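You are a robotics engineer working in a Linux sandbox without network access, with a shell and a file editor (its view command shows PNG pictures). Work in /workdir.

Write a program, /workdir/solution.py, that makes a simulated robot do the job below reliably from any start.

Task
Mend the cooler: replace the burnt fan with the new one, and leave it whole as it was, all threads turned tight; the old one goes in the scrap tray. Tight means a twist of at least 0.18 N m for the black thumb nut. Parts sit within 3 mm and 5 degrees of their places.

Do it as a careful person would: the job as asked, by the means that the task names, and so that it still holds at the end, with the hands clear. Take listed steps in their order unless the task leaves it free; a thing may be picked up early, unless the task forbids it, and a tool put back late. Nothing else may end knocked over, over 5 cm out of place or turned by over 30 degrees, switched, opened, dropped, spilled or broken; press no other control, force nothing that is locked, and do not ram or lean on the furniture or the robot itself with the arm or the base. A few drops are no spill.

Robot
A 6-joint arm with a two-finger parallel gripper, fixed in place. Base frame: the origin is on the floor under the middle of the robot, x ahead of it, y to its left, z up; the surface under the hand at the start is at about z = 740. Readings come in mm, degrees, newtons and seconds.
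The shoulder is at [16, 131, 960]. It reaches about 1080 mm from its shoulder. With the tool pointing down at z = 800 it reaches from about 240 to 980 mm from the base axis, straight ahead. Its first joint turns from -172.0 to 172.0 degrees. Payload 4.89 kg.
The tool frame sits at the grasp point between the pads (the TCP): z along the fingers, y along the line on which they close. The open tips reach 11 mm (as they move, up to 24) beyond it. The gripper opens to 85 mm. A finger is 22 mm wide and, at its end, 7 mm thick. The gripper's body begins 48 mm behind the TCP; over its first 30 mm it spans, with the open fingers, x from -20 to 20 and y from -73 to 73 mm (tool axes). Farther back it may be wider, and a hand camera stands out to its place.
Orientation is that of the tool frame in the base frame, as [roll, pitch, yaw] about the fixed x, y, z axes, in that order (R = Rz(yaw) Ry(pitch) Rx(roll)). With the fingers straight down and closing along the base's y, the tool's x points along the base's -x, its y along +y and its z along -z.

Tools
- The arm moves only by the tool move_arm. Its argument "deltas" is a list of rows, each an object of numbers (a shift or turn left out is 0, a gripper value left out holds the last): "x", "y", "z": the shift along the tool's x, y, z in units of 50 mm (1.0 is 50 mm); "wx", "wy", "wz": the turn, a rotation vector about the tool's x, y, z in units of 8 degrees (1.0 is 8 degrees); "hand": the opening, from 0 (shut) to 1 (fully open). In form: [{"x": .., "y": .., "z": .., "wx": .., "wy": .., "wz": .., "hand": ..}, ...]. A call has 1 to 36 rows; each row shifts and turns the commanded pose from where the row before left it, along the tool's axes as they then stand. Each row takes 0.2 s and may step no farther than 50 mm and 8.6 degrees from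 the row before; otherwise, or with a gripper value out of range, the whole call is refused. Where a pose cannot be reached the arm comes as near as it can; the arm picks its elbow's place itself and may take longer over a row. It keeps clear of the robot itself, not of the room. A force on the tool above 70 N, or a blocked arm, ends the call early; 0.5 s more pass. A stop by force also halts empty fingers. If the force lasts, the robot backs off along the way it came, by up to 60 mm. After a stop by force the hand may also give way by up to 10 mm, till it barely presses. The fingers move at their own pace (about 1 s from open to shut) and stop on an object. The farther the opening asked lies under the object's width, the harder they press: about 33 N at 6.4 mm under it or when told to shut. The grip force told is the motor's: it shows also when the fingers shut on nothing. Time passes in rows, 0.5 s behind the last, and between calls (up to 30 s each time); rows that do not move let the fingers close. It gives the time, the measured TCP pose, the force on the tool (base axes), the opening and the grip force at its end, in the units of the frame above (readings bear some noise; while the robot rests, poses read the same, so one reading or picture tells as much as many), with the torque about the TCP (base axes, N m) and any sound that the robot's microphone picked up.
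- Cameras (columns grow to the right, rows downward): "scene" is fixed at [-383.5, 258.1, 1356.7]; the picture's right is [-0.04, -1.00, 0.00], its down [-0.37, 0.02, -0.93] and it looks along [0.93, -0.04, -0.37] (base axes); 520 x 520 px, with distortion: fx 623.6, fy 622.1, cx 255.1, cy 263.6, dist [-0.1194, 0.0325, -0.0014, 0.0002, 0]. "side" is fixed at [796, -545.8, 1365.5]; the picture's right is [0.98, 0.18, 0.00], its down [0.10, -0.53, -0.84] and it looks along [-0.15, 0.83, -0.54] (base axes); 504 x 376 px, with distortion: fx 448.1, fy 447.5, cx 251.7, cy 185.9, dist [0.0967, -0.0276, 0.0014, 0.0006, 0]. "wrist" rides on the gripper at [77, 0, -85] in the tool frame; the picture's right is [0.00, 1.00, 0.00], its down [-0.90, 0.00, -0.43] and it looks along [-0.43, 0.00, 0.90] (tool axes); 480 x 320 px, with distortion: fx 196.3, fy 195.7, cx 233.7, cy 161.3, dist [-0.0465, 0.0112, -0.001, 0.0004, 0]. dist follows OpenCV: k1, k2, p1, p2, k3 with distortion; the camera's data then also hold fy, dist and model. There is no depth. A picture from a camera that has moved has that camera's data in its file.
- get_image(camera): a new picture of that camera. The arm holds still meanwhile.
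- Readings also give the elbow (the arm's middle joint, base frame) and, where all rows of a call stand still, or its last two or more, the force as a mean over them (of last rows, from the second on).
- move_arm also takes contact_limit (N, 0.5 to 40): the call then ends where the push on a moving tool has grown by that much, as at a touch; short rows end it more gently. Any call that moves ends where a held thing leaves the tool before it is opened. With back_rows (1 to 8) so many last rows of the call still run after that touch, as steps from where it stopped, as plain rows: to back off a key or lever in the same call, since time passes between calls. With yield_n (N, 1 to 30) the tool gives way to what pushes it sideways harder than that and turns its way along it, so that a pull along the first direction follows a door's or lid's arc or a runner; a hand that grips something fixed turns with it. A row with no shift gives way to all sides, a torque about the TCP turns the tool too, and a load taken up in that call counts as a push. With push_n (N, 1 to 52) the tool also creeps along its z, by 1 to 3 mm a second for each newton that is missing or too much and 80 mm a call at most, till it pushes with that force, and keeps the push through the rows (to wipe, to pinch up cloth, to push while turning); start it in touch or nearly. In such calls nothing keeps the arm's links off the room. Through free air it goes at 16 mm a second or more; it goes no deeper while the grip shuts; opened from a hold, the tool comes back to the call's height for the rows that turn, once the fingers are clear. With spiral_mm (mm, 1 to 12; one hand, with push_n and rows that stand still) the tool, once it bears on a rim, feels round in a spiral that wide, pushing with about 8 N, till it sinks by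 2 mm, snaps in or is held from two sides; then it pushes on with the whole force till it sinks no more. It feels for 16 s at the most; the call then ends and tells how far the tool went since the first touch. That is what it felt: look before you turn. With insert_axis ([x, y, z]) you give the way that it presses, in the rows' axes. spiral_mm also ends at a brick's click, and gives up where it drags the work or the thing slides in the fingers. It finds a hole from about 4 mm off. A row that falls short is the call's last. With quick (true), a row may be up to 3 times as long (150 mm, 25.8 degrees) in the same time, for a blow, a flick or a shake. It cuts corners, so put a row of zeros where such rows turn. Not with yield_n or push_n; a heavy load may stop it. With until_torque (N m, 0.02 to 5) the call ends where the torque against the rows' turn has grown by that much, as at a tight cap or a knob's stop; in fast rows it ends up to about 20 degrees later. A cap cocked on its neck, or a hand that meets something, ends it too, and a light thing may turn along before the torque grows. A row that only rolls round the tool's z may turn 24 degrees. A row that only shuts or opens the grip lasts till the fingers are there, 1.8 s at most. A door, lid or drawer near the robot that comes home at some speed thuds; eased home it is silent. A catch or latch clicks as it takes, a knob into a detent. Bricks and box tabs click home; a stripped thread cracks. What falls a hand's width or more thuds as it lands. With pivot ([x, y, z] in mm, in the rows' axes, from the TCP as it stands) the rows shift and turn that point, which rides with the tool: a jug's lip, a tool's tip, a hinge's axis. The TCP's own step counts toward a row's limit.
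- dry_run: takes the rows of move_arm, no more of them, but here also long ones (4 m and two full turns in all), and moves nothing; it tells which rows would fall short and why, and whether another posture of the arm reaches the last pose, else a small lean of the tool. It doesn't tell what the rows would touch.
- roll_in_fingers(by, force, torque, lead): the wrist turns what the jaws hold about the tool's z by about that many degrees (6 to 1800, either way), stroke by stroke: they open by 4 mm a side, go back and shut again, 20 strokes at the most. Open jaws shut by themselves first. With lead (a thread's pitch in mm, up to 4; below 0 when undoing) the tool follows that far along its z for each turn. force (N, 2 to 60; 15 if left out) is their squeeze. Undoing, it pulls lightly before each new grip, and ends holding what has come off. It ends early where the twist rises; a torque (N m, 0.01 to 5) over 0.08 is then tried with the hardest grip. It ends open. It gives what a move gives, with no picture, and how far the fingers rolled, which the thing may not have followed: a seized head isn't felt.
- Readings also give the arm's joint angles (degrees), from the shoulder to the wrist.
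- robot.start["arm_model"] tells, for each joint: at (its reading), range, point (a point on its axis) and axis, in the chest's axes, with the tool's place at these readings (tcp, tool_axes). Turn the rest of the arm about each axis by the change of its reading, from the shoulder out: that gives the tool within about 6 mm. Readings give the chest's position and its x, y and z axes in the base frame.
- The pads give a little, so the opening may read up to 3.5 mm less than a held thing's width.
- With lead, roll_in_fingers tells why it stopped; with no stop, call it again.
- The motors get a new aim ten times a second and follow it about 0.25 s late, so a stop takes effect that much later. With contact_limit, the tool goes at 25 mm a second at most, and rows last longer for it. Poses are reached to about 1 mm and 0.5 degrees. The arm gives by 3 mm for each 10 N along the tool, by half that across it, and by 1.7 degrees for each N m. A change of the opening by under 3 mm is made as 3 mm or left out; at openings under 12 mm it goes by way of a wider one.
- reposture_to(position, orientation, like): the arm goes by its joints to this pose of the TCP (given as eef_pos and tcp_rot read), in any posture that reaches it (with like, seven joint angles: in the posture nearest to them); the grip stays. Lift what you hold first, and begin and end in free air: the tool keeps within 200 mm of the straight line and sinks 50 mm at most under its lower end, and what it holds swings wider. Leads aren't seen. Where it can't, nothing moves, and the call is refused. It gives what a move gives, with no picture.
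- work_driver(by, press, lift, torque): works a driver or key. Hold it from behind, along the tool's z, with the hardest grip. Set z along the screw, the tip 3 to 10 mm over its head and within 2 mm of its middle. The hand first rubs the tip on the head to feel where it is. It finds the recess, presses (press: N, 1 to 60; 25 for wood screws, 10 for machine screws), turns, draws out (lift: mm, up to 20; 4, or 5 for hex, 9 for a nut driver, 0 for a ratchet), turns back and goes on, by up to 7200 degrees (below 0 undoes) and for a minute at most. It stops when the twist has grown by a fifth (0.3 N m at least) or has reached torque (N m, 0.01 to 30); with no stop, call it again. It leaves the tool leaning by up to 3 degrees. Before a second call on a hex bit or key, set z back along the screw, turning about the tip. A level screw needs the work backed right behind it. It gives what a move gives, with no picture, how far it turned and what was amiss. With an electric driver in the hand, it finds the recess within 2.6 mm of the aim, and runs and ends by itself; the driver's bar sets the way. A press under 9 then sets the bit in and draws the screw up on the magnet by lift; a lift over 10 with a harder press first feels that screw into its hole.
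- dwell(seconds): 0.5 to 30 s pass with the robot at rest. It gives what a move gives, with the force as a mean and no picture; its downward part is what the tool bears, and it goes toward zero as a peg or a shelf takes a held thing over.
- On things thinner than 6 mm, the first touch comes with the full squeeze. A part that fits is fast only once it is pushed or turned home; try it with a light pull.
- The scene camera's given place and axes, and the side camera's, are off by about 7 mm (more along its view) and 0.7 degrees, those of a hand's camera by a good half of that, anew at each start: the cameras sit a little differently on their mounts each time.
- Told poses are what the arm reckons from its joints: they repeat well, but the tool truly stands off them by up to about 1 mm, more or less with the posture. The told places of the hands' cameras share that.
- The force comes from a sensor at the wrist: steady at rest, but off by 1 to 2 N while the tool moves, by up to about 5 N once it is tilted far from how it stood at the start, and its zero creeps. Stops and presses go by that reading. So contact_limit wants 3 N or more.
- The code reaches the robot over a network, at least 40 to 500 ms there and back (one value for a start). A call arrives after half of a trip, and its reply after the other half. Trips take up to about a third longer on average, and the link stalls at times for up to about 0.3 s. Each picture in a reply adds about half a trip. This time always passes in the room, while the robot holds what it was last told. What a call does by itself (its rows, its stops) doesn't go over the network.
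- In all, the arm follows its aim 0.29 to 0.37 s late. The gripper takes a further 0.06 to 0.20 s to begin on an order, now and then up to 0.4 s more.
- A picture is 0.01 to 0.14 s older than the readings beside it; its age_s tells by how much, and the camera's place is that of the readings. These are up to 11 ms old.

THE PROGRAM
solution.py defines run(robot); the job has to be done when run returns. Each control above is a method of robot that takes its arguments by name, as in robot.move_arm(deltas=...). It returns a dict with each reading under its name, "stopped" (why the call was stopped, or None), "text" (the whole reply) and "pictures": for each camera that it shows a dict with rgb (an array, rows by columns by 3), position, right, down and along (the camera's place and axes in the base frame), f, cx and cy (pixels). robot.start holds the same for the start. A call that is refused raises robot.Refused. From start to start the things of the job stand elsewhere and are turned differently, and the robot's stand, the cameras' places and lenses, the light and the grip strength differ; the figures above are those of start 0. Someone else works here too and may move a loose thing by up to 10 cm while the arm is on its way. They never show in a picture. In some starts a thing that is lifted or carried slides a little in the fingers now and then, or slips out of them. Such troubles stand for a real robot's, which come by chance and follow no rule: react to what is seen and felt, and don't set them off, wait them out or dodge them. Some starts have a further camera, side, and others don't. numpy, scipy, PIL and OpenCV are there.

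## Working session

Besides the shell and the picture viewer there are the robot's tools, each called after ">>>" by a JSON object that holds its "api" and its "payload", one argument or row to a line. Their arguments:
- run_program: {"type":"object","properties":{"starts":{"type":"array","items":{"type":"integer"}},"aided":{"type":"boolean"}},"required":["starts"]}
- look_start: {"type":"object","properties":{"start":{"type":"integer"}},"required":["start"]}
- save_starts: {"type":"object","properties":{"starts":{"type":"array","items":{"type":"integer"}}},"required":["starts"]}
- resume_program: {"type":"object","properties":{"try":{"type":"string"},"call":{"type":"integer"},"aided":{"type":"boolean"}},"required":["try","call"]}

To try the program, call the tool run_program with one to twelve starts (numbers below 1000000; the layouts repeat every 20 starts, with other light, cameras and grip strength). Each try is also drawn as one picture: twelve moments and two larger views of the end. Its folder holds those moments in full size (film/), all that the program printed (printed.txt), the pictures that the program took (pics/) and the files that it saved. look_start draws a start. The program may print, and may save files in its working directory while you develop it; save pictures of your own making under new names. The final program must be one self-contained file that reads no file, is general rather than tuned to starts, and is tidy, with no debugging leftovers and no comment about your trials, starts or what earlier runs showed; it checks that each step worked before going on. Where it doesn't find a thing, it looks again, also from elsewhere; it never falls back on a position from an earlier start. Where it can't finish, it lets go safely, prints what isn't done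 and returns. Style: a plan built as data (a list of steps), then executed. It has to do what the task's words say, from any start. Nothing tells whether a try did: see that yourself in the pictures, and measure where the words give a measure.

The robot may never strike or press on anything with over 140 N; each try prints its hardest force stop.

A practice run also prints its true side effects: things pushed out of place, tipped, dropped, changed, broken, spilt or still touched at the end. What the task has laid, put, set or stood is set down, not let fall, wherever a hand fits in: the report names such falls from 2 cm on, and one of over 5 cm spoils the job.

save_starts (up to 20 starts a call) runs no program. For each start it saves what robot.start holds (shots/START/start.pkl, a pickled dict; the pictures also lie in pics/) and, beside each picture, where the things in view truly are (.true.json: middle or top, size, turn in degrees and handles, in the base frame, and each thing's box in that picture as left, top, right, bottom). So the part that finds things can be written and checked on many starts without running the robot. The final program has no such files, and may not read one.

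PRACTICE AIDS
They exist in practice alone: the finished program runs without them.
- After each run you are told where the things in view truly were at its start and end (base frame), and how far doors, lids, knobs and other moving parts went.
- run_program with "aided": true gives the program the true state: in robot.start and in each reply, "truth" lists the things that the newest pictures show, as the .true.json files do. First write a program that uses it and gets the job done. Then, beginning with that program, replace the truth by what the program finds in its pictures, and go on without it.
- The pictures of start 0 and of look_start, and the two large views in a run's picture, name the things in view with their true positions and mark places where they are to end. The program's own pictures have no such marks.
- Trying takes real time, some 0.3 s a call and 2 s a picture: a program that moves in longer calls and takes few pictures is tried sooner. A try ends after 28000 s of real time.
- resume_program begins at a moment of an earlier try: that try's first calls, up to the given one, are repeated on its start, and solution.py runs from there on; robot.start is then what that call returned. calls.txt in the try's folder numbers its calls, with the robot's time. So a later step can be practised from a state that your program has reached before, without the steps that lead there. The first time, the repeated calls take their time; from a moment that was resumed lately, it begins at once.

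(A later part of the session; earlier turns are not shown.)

View /workdir/v/a.png

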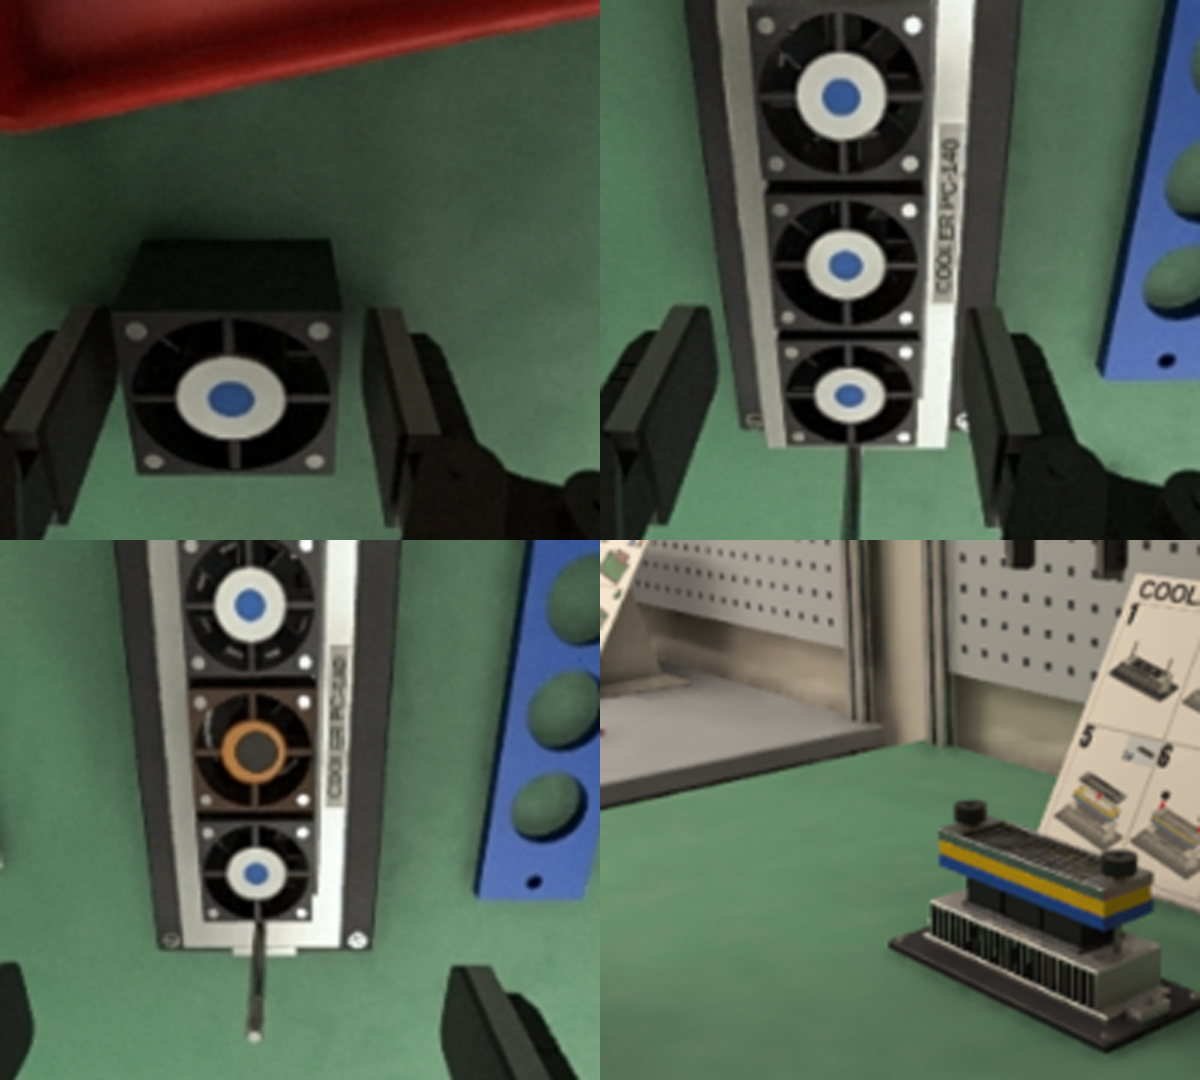

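>>> {"api": "run_program", "payload": {
  "starts": [84,85,86,87,88,89,90,91,92,93,94,95]
}}

```text
start 84: the program ran to its end; ended at 914 s after 562 calls; force stops 0; side effects: none; picture: runs/028_start84/film.png
truly, at the start (base frame, mm): fan middle [730.0, -206.0, 800.0], turned -90.0 degrees; fan middle [639.0, -323.0, 754.0], turned 135.0 degrees; fan middle [730.0, -294.0, 800.0], turned -90.0 degrees; blue fan frame middle [730.0, -250.0, 819.0], turned -90.0 degrees; yellow filter cassette middle [730.0, -250.0, 830.0], turned -90.0 degrees; fan grille middle [730.0, -250.0, 840.0], turned -90.0 degrees; black thumb nut middle [730.0, -168.0, 853.0], turned -90.0 degrees; black thumb nut middle [730.0, -332.0, 853.0], turned -90.0 degrees; burnt fan middle [730.0, -250.0, 800.0], turned -90.0 degrees; scrap tray top [784.0, -483.0, 744.0], turned -81.0 degrees
truly, at the end (base frame, mm): fan middle [730.0, -206.0, 800.0], turned -90.0 degrees; fan middle [730.0, -250.0, 800.0], turned 180.0 degrees; fan middle [730.0, -294.0, 800.0], turned -90.0 degrees; blue fan frame middle [731.0, -250.0, 819.0], turned -90.0 degrees; yellow filter cassette middle [730.0, -250.0, 830.0], turned -90.0 degrees; fan grille middle [730.0, -251.0, 840.0], turned -90.0 degrees; black thumb nut middle [730.0, -168.0, 854.0], turned -50.0 degrees; black thumb nut middle [730.0, -332.0, 853.0], turned -120.0 degrees; burnt fan middle [783.0, -486.0, 758.0], turned -82.0 degrees; scrap tray top [784.0, -483.0, 744.0], turned -81.0 degrees; leaflet middle [1006.0, -233.0, 873.0], turned -89.0 degrees; scrap tray middle [784.0, -483.0, 755.0], turned -81.0 degrees
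put back the fan frame: the frame is not where it was
The right nut stands against 0.34 N m.
The left nut stands against 0.35 N m.
The right nut stands against 0.43 N m.
The cooler is mended.

start 85: the program ran to its end; ended at 845 s after 545 calls; force stops 0; side effects: none; picture: runs/028_start85/film.png
truly, at the start (base frame, mm): fan middle [591.0, 300.0, 800.0], turned -45.0 degrees; fan middle [856.0, 163.0, 754.0], turned 23.0 degrees; fan middle [653.0, 238.0, 800.0], turned -45.0 degrees; blue fan frame middle [622.0, 269.0, 819.0], turned -45.0 degrees; yellow filter cassette middle [622.0, 269.0, 830.0], turned -45.0 degrees; fan grille middle [622.0, 269.0, 840.0], turned -45.0 degrees; black thumb nut middle [564.0, 327.0, 853.0], turned -45.0 degrees; black thumb nut middle [680.0, 211.0, 853.0], turned -45.0 degrees; burnt fan middle [622.0, 269.0, 800.0], turned -45.0 degrees; scrap tray top [887.0, 32.0, 744.0], turned -45.0 degrees; leaflet middle [815.0, 425.0, 873.0], turned -44.0 degrees
truly, at the end (base frame, mm): fan middle [591.0, 300.0, 800.0], turned -45.0 degrees; fan middle [622.0, 268.0, 800.0], turned 45.0 degrees; fan middle [653.0, 238.0, 800.0], turned -45.0 degrees; blue fan frame middle [623.0, 269.0, 819.0], turned -45.0 degrees; yellow filter cassette middle [623.0, 269.0, 830.0], turned -45.0 degrees; fan grille middle [622.0, 269.0, 840.0], turned -45.0 degrees; black thumb nut middle [564.0, 327.0, 854.0], turned 127.0 degrees; black thumb nut middle [680.0, 211.0, 853.0], turned -43.0 degrees; burnt fan middle [889.0, 31.0, 758.0], turned -45.0 degrees; scrap tray top [887.0, 32.0, 744.0], turned -45.0 degrees; leaflet middle [815.0, 425.0, 873.0], turned -44.0 degrees
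The right nut stands against 0.34 N m.
The left nut stands against 0.33 N m.
The right nut stands against 0.46 N m.
The cooler is mended.

start 86: the program ran to its end; ended at 1104 s after 655 calls; force stops 0; side effects: none; picture: runs/028_start86/film.png
truly, at the start (base frame, mm): fan middle [780.0, -256.0, 800.0], turned -90.0 degrees; fan middle [866.0, -466.0, 754.0], turned 158.0 degrees; fan middle [780.0, -344.0, 800.0], turned -90.0 degrees; blue fan frame middle [780.0, -300.0, 819.0], turned -90.0 degrees; yellow filter cassette middle [780.0, -300.0, 830.0], turned -90.0 degrees; fan grille middle [780.0, -300.0, 840.0], turned -90.0 degrees; black thumb nut middle [780.0, -218.0, 853.0], turned -90.0 degrees; black thumb nut middle [780.0, -382.0, 853.0], turned -90.0 degrees; burnt fan middle [780.0, -300.0, 800.0], turned -90.0 degrees; scrap tray top [800.0, -655.0, 744.0], turned -90.0 degrees
truly, at the end (base frame, mm): fan middle [780.0, -256.0, 800.0], turned -90.0 degrees; fan middle [780.0, -300.0, 800.0], turned -90.0 degrees; fan middle [780.0, -344.0, 800.0], turned -90.0 degrees; blue fan frame middle [780.0, -300.0, 819.0], turned -90.0 degrees; yellow filter cassette middle [780.0, -300.0, 830.0], turned -89.0 degrees; fan grille middle [781.0, -300.0, 840.0], turned -90.0 degrees; black thumb nut middle [780.0, -218.0, 854.0], turned -38.0 degrees; black thumb nut middle [780.0, -382.0, 853.0], turned -105.0 degrees; burnt fan middle [776.0, -657.0, 758.0], turned 176.0 degrees; scrap tray top [800.0, -655.0, 744.0], turned -90.0 degrees; leaflet middle [1037.0, -284.0, 873.0], turned -97.0 degrees
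put back the fan frame: the fingers met something on their way to the frame
put back the fan frame: the frame is not where it was
put back the fan frame: the frame had to be slid into the open first
put back the grille: the grille slipped from the fingers
screw on the left nut, loosely: the left nut slipped from the fingers
The right nut stands against 0.33 N m.
The left nut stands against 0.33 N m.
The right nut stands against 0.33 N m.
The cooler is mended.

start 87: the program ran to its end; ended at 987 s after 582 calls; force stops 0; side effects: none; picture: runs/028_start87/film.png
truly, at the start (base frame, mm): fan middle [780.0, -256.0, 800.0], turned -90.0 degrees; fan middle [655.0, -356.0, 754.0], turned -51.0 degrees; fan middle [780.0, -344.0, 800.0], turned -90.0 degrees; blue fan frame middle [780.0, -300.0, 819.0], turned -90.0 degrees; yellow filter cassette middle [780.0, -300.0, 830.0], turned -90.0 degrees; fan grille middle [780.0, -300.0, 840.0], turned -90.0 degrees; black thumb nut middle [780.0, -218.0, 853.0], turned -90.0 degrees; black thumb nut middle [780.0, -382.0, 853.0], turned -90.0 degrees; burnt fan middle [780.0, -300.0, 800.0], turned -90.0 degrees; scrap tray top [765.0, -503.0, 744.0], turned -14.0 degrees
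truly, at the end (base frame, mm): fan middle [780.0, -256.0, 800.0], turned -90.0 degrees; fan middle [780.0, -299.0, 800.0], turned 0.0 degrees; fan middle [780.0, -344.0, 800.0], turned -90.0 degrees; blue fan frame middle [780.0, -300.0, 819.0], turned -90.0 degrees; yellow filter cassette middle [780.0, -299.0, 830.0], turned -90.0 degrees; fan grille middle [780.0, -300.0, 840.0], turned -91.0 degrees; black thumb nut middle [780.0, -218.0, 854.0], turned -78.0 degrees; black thumb nut middle [780.0, -382.0, 853.0], turned -103.0 degrees; burnt fan middle [775.0, -506.0, 758.0], turned -14.0 degrees; scrap tray top [765.0, -503.0, 744.0], turned -14.0 degrees; leaflet middle [987.0, -233.0, 873.0], turned -95.0 degrees; scrap tray middle [765.0, -503.0, 755.0], turned -14.0 degrees
put the burnt fan in the scrap tray: the tray is not where it was
The right nut stands against 0.37 N m.
The left nut stands against 0.33 N m.
The right nut stands against 0.37 N m.
The cooler is mended.

start 88: the program ran to its end; ended at 891 s after 566 calls; force stops 0; side effects: none; picture: runs/028_start88/film.png
truly, at the start (base frame, mm): fan middle [680.0, -256.0, 800.0], turned -90.0 degrees; fan middle [601.0, -528.0, 754.0], turned 81.0 degrees; fan middle [680.0, -344.0, 800.0], turned -90.0 degrees; blue fan frame middle [680.0, -300.0, 819.0], turned -90.0 degrees; yellow filter cassette middle [680.0, -300.0, 830.0], turned -90.0 degrees; fan grille middle [680.0, -300.0, 840.0], turned -90.0 degrees; black thumb nut middle [680.0, -218.0, 853.0], turned -90.0 degrees; black thumb nut middle [680.0, -382.0, 853.0], turned -90.0 degrees; burnt fan middle [680.0, -300.0, 800.0], turned -90.0 degrees; scrap tray top [734.0, -592.0, 744.0],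 turned 166.0 degrees
truly, at the end (base frame, mm): fan middle [680.0, -256.0, 800.0], turned -90.0 degrees; fan middle [680.0, -300.0, 800.0], turned 90.0 degrees; fan middle [680.0, -344.0, 800.0], turned -90.0 degrees; blue fan frame middle [681.0, -300.0, 819.0], turned -90.0 degrees; yellow filter cassette middle [681.0, -300.0, 830.0], turned -90.0 degrees; fan grille middle [681.0, -300.0, 840.0], turned -90.0 degrees; black thumb nut middle [680.0, -218.0, 854.0], turned 114.0 degrees; black thumb nut middle [680.0, -382.0, 853.0], turned -108.0 degrees; burnt fan middle [735.0, -593.0, 758.0], turned -104.0 degrees; scrap tray top [734.0, -592.0, 744.0], turned 166.0 degrees; leaflet middle [860.0, -219.0, 873.0], turned -81.0 degrees; scrap tray middle [734.0, -592.0, 755.0], turned 166.0 degrees
The right nut stands against 0.39 N m.
The left nut stands against 0.37 N m.
The right nut stands against 0.42 N m.
The cooler is mended.

start 89: the program ran to its end; ended at 914 s after 556 calls; force stops 0; side effects: none; picture: runs/028_start89/film.png
truly, at the start (base frame, mm): fan middle [680.0, -156.0, 800.0], turned -90.0 degrees; fan middle [754.0, -399.0, 754.0], turned -169.0 degrees; fan middle [680.0, -244.0, 800.0], turned -90.0 degrees; blue fan frame middle [680.0, -200.0, 819.0], turned -90.0 degrees; yellow filter cassette middle [680.0, -200.0, 830.0], turned -90.0 degrees; fan grille middle [680.0, -200.0, 840.0], turned -90.0 degrees; black thumb nut middle [680.0, -118.0, 853.0], turned -90.0 degrees; black thumb nut middle [680.0, -282.0, 853.0], turned -90.0 degrees; burnt fan middle [680.0, -200.0, 800.0], turned -90.0 degrees; scrap tray top [700.0, -555.0, 744.0], turned -90.0 degrees
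truly, at the end (base frame, mm): fan middle [680.0, -156.0, 800.0], turned -90.0 degrees; fan middle [680.0, -200.0, 800.0], turned 180.0 degrees; fan middle [680.0, -244.0, 800.0], turned -90.0 degrees; blue fan frame middle [680.0, -200.0, 819.0], turned -90.0 degrees; yellow filter cassette middle [680.0, -200.0, 830.0], turned -90.0 degrees; fan grille middle [680.0, -200.0, 840.0], turned -90.0 degrees; black thumb nut middle [680.0, -118.0, 854.0], turned -95.0 degrees; black thumb nut middle [680.0, -282.0, 853.0], turned -99.0 degrees; burnt fan middle [701.0, -553.0, 758.0], turned -90.0 degrees; scrap tray top [700.0, -555.0, 744.0], turned -90.0 degrees; leaflet middle [918.0, -290.0, 873.0], turned -86.0 degrees
lift off the grille: the grille slipped from the fingers
The right nut stands against 0.40 N m.
The left nut stands against 0.36 N m.
The right nut stands against 0.39 N m.
The cooler is mended.

start 90: the program ran to its end; ended at 1013 s after 593 calls; force stops 0; side effects: none; picture: runs/028_start90/film.png
truly, at the start (base frame, mm): fan middle [630.0, -106.0, 800.0], turned -90.0 degrees; fan middle [746.0, -192.0, 754.0], turned 38.0 degrees; fan middle [630.0, -194.0, 800.0], turned -90.0 degrees; blue fan frame middle [630.0, -150.0, 819.0], turned -90.0 degrees; yellow filter cassette middle [630.0, -150.0, 830.0], turned -90.0 degrees; fan grille middle [630.0, -150.0, 840.0], turned -90.0 degrees; black thumb nut middle [630.0, -68.0, 853.0], turned -90.0 degrees; black thumb nut middle [630.0, -232.0, 853.0], turned -90.0 degrees; burnt fan middle [630.0, -150.0, 800.0], turned -90.0 degrees; scrap tray top [658.0, -457.0, 744.0], turned -107.0 degrees; scrap tray middle [658.0, -457.0, 755.0], turned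 -107.0 degrees
truly, at the end (base frame, mm): fan middle [630.0, -106.0, 800.0], turned -90.0 degrees; fan middle [631.0, -150.0, 800.0], turned 0.0 degrees; fan middle [630.0, -194.0, 800.0], turned -90.0 degrees; blue fan frame middle [631.0, -150.0, 819.0], turned -90.0 degrees; yellow filter cassette middle [631.0, -151.0, 830.0], turned -90.0 degrees; fan grille middle [631.0, -150.0, 840.0], turned -90.0 degrees; black thumb nut middle [630.0, -68.0, 854.0], turned 75.0 degrees; black thumb nut middle [630.0, -232.0, 853.0], turned -85.0 degrees; burnt fan middle [660.0, -458.0, 758.0], turned -107.0 degrees; scrap tray top [658.0, -457.0, 744.0], turned -107.0 degrees; leaflet middle [895.0, -140.0, 873.0], turned -90.0 degrees; scrap tray middle [658.0, -457.0, 755.0], turned -107.0 degrees
The right nut stands against 0.32 N m.
The left nut stands against 0.34 N m.
The right nut stands against 0.46 N m.
The cooler is mended.

start 91: the program ran to its end; ended at 950 s after 609 calls; force stops 0; side effects: none; picture: runs/028_start91/film.png
truly, at the start (base frame, mm): fan middle [591.0, 300.0, 800.0], turned -45.0 degrees; fan middle [850.0, 137.0, 754.0], turned -144.0 degrees; fan middle [653.0, 238.0, 800.0], turned -45.0 degrees; blue fan frame middle [622.0, 269.0, 819.0], turned -45.0 degrees; yellow filter cassette middle [622.0, 269.0, 830.0], turned -45.0 degrees; fan grille middle [622.0, 269.0, 840.0], turned -45.0 degrees; black thumb nut middle [564.0, 327.0, 853.0], turned -45.0 degrees; black thumb nut middle [680.0, 211.0, 853.0], turned -45.0 degrees; burnt fan middle [622.0, 269.0, 800.0], turned -45.0 degrees; scrap tray top [887.0, 32.0, 744.0], turned -45.0 degrees
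truly, at the end (base frame, mm): fan middle [591.0, 300.0, 800.0], turned -45.0 degrees; fan middle [622.0, 269.0, 800.0], turned -135.0 degrees; fan middle [653.0, 238.0, 800.0], turned -45.0 degrees; blue fan frame middle [623.0, 269.0, 819.0], turned -45.0 degrees; yellow filter cassette middle [623.0, 269.0, 830.0], turned -45.0 degrees; fan grille middle [623.0, 269.0, 840.0], turned -45.0 degrees; black thumb nut middle [564.0, 327.0, 854.0], turned 122.0 degrees; black thumb nut middle [680.0, 211.0, 853.0], turned -54.0 degrees; burnt fan middle [890.0, 32.0, 758.0], turned -45.0 degrees; scrap tray top [887.0, 32.0, 744.0], turned -45.0 degrees; leaflet middle [851.0, 386.0, 873.0], turned -47.0 degrees
The right nut stands against 0.38 N m.
The left nut stands against 0.33 N m.
The right nut stands against 0.43 N m.
The cooler is mended.

start 92: the program ran to its end; ended at 1004 s after 603 calls; force stops 0; side effects: none; picture: runs/028_start92/film.png
truly, at the start (base frame, mm): fan middle [680.0, -156.0, 800.0], turned -90.0 degrees; fan middle [775.0, -230.0, 754.0], turned 7.0 degrees; fan middle [680.0, -244.0, 800.0], turned -90.0 degrees; blue fan frame middle [680.0, -200.0, 819.0], turned -90.0 degrees; yellow filter cassette middle [680.0, -200.0, 830.0], turned -90.0 degrees; fan grille middle [680.0, -200.0, 840.0], turned -90.0 degrees; black thumb nut middle [680.0, -118.0, 853.0], turned -90.0 degrees; black thumb nut middle [680.0, -282.0, 853.0], turned -90.0 degrees; burnt fan middle [680.0, -200.0, 800.0], turned -90.0 degrees; scrap tray top [700.0, -555.0, 744.0], turned -90.0 degrees
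truly, at the end (base frame, mm): fan middle [680.0, -156.0, 800.0], turned -90.0 degrees; fan middle [680.0, -200.0, 800.0], turned 90.0 degrees; fan middle [680.0, -244.0, 800.0], turned -90.0 degrees; blue fan frame middle [680.0, -200.0, 819.0], turned -90.0 degrees; yellow filter cassette middle [680.0, -201.0, 830.0], turned -90.0 degrees; fan grille middle [680.0, -200.0, 840.0], turned -90.0 degrees; black thumb nut middle [680.0, -118.0, 854.0], turned 96.0 degrees; black thumb nut middle [680.0, -282.0, 853.0], turned -94.0 degrees; burnt fan middle [701.0, -557.0, 758.0], turned -90.0 degrees; scrap tray top [700.0, -555.0, 744.0], turned -90.0 degrees; leaflet middle [937.0, -226.0, 873.0], turned -86.0 degrees
The right nut stands against 0.35 N m.
The left nut stands against 0.33 N m.
The right nut stands against 0.41 N m.
The cooler is mended.

start 93: the program ran to its end; ended at 1094 s after 600 calls; force stops 0; side effects: none; picture: runs/028_start93/film.png
truly, at the start (base frame, mm): fan middle [680.0, -156.0, 800.0], turned -90.0 degrees; fan middle [546.0, -246.0, 754.0], turned -77.0 degrees; fan middle [680.0, -244.0, 800.0], turned -90.0 degrees; blue fan frame middle [680.0, -200.0, 819.0], turned -90.0 degrees; yellow filter cassette middle [680.0, -200.0, 830.0], turned -90.0 degrees; fan grille middle [680.0, -200.0, 840.0], turned -90.0 degrees; black thumb nut middle [680.0, -118.0, 853.0], turned -90.0 degrees; black thumb nut middle [680.0, -282.0, 853.0], turned -90.0 degrees; burnt fan middle [680.0, -200.0, 800.0], turned -90.0 degrees; scrap tray top [700.0, -555.0, 744.0], turned -90.0 degrees
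truly, at the end (base frame, mm): fan middle [680.0, -156.0, 800.0], turned -90.0 degrees; fan middle [680.0, -200.0, 800.0], turned -90.0 degrees; fan middle [680.0, -244.0, 800.0], turned -90.0 degrees; blue fan frame middle [680.0, -201.0, 819.0], turned -90.0 degrees; yellow filter cassette middle [680.0, -200.0, 830.0], turned -90.0 degrees; fan grille middle [680.0, -200.0, 840.0], turned -90.0 degrees; black thumb nut middle [680.0, -118.0, 854.0], turned -92.0 degrees; black thumb nut middle [680.0, -282.0, 853.0], turned -108.0 degrees; burnt fan middle [701.0, -553.0, 758.0], turned -90.0 degrees; scrap tray top [700.0, -555.0, 744.0], turned -90.0 degrees; leaflet middle [913.0, -232.0, 873.0], turned -82.0 degrees
take off the right nut: the right nut slipped from the fingers
lift off the fan frame: the frame slipped from the fingers
put back the filter cassette: the fingers met something on their way to the cassette
put back the filter cassette: the cassette is not where it was
put back the filter cassette: the cassette had to be slid into the open first
The right nut stands against 0.36 N m.
The left nut stands against 0.33 N m.
The right nut stands against 0.39 N m.
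The cooler is mended.

start 94: the program ran to its end; ended at 1097 s after 591 calls; force stops 0; side effects: none; picture: runs/028_start94/film.png
truly, at the start (base frame, mm): fan middle [680.0, -306.0, 800.0], turned -90.0 degrees; fan middle [782.0, -338.0, 754.0], turned 69.0 degrees; fan middle [680.0, -394.0, 800.0], turned -90.0 degrees; blue fan frame middle [680.0, -350.0, 819.0], turned -90.0 degrees; yellow filter cassette middle [680.0, -350.0, 830.0], turned -90.0 degrees; fan grille middle [680.0, -350.0, 840.0], turned -90.0 degrees; black thumb nut middle [680.0, -268.0, 853.0], turned -90.0 degrees; black thumb nut middle [680.0, -432.0, 853.0], turned -90.0 degrees; burnt fan middle [680.0, -350.0, 800.0], turned -90.0 degrees; scrap tray top [700.0, -705.0, 744.0], turned -90.0 degrees
truly, at the end (base frame, mm): fan middle [680.0, -306.0, 800.0], turned -90.0 degrees; fan middle [680.0, -350.0, 800.0], turned 0.0 degrees; fan middle [680.0, -394.0, 800.0], turned -90.0 degrees; blue fan frame middle [680.0, -350.0, 819.0], turned -90.0 degrees; yellow filter cassette middle [680.0, -351.0, 830.0], turned -90.0 degrees; fan grille middle [681.0, -351.0, 840.0], turned -90.0 degrees; black thumb nut middle [680.0, -268.0, 854.0], turned -51.0 degrees; black thumb nut middle [680.0, -432.0, 853.0], turned 167.0 degrees; burnt fan middle [700.0, -680.0, 758.0], turned -90.0 degrees; scrap tray top [700.0, -705.0, 744.0], turned -90.0 degrees; leaflet middle [935.0, -405.0, 873.0], turned -92.0 degrees
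put back the grille: the grille slipped from the fingers
screw on the right nut: the right nut is not where it was
The right nut stands against 0.37 N m.
The left nut stands against 0.34 N m.
The right nut stands against 0.52 N m.
The cooler is mended.

start 95: the program ran to its end; ended at 965 s after 556 calls; force stops 0; side effects: none; picture: runs/028_start95/film.png
truly, at the start (base frame, mm): fan middle [680.0, -256.0, 800.0], turned -90.0 degrees; fan middle [777.0, -486.0, 754.0], turned 97.0 degrees; fan middle [680.0, -344.0, 800.0], turned -90.0 degrees; blue fan frame middle [680.0, -300.0, 819.0], turned -90.0 degrees; yellow filter cassette middle [680.0, -300.0, 830.0], turned -90.0 degrees; fan grille middle [680.0, -300.0, 840.0], turned -90.0 degrees; black thumb nut middle [680.0, -218.0, 853.0], turned -90.0 degrees; black thumb nut middle [680.0, -382.0, 853.0], turned -90.0 degrees; burnt fan middle [680.0, -300.0, 800.0], turned -90.0 degrees; scrap tray top [700.0, -655.0, 744.0], turned -90.0 degrees
truly, at the end (base frame, mm): fan middle [680.0, -256.0, 800.0], turned -90.0 degrees; fan middle [681.0, -300.0, 800.0], turned 90.0 degrees; fan middle [680.0, -344.0, 800.0], turned -90.0 degrees; blue fan frame middle [681.0, -300.0, 819.0], turned -90.0 degrees; yellow filter cassette middle [680.0, -300.0, 830.0], turned -90.0 degrees; fan grille middle [681.0, -300.0, 840.0], turned -90.0 degrees; black thumb nut middle [680.0, -218.0, 854.0], turned 133.0 degrees; black thumb nut middle [680.0, -382.0, 853.0], turned -112.0 degrees; burnt fan middle [702.0, -631.0, 758.0], turned -90.0 degrees; scrap tray top [700.0, -655.0, 744.0], turned -90.0 degrees; leaflet middle [930.0, -353.0, 873.0], turned -89.0 degrees
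The right nut stands against 0.39 N m.
The left nut stands against 0.32 N m.
The right nut stands against 0.46 N m.
The cooler is mended.
```

```bash
cd /workdir && md5sum solution.py && wc -l solution.py && python3 -m py_compile solution.py && echo compiled && grep -nE "truth|open\(|pickle|imread|imwrite|np\.load|np\.save" solution.py | head
```

```text
e4771dd09ff045ffe599eea7f5358be5  solution.py
1807 solution.py
compiled
```

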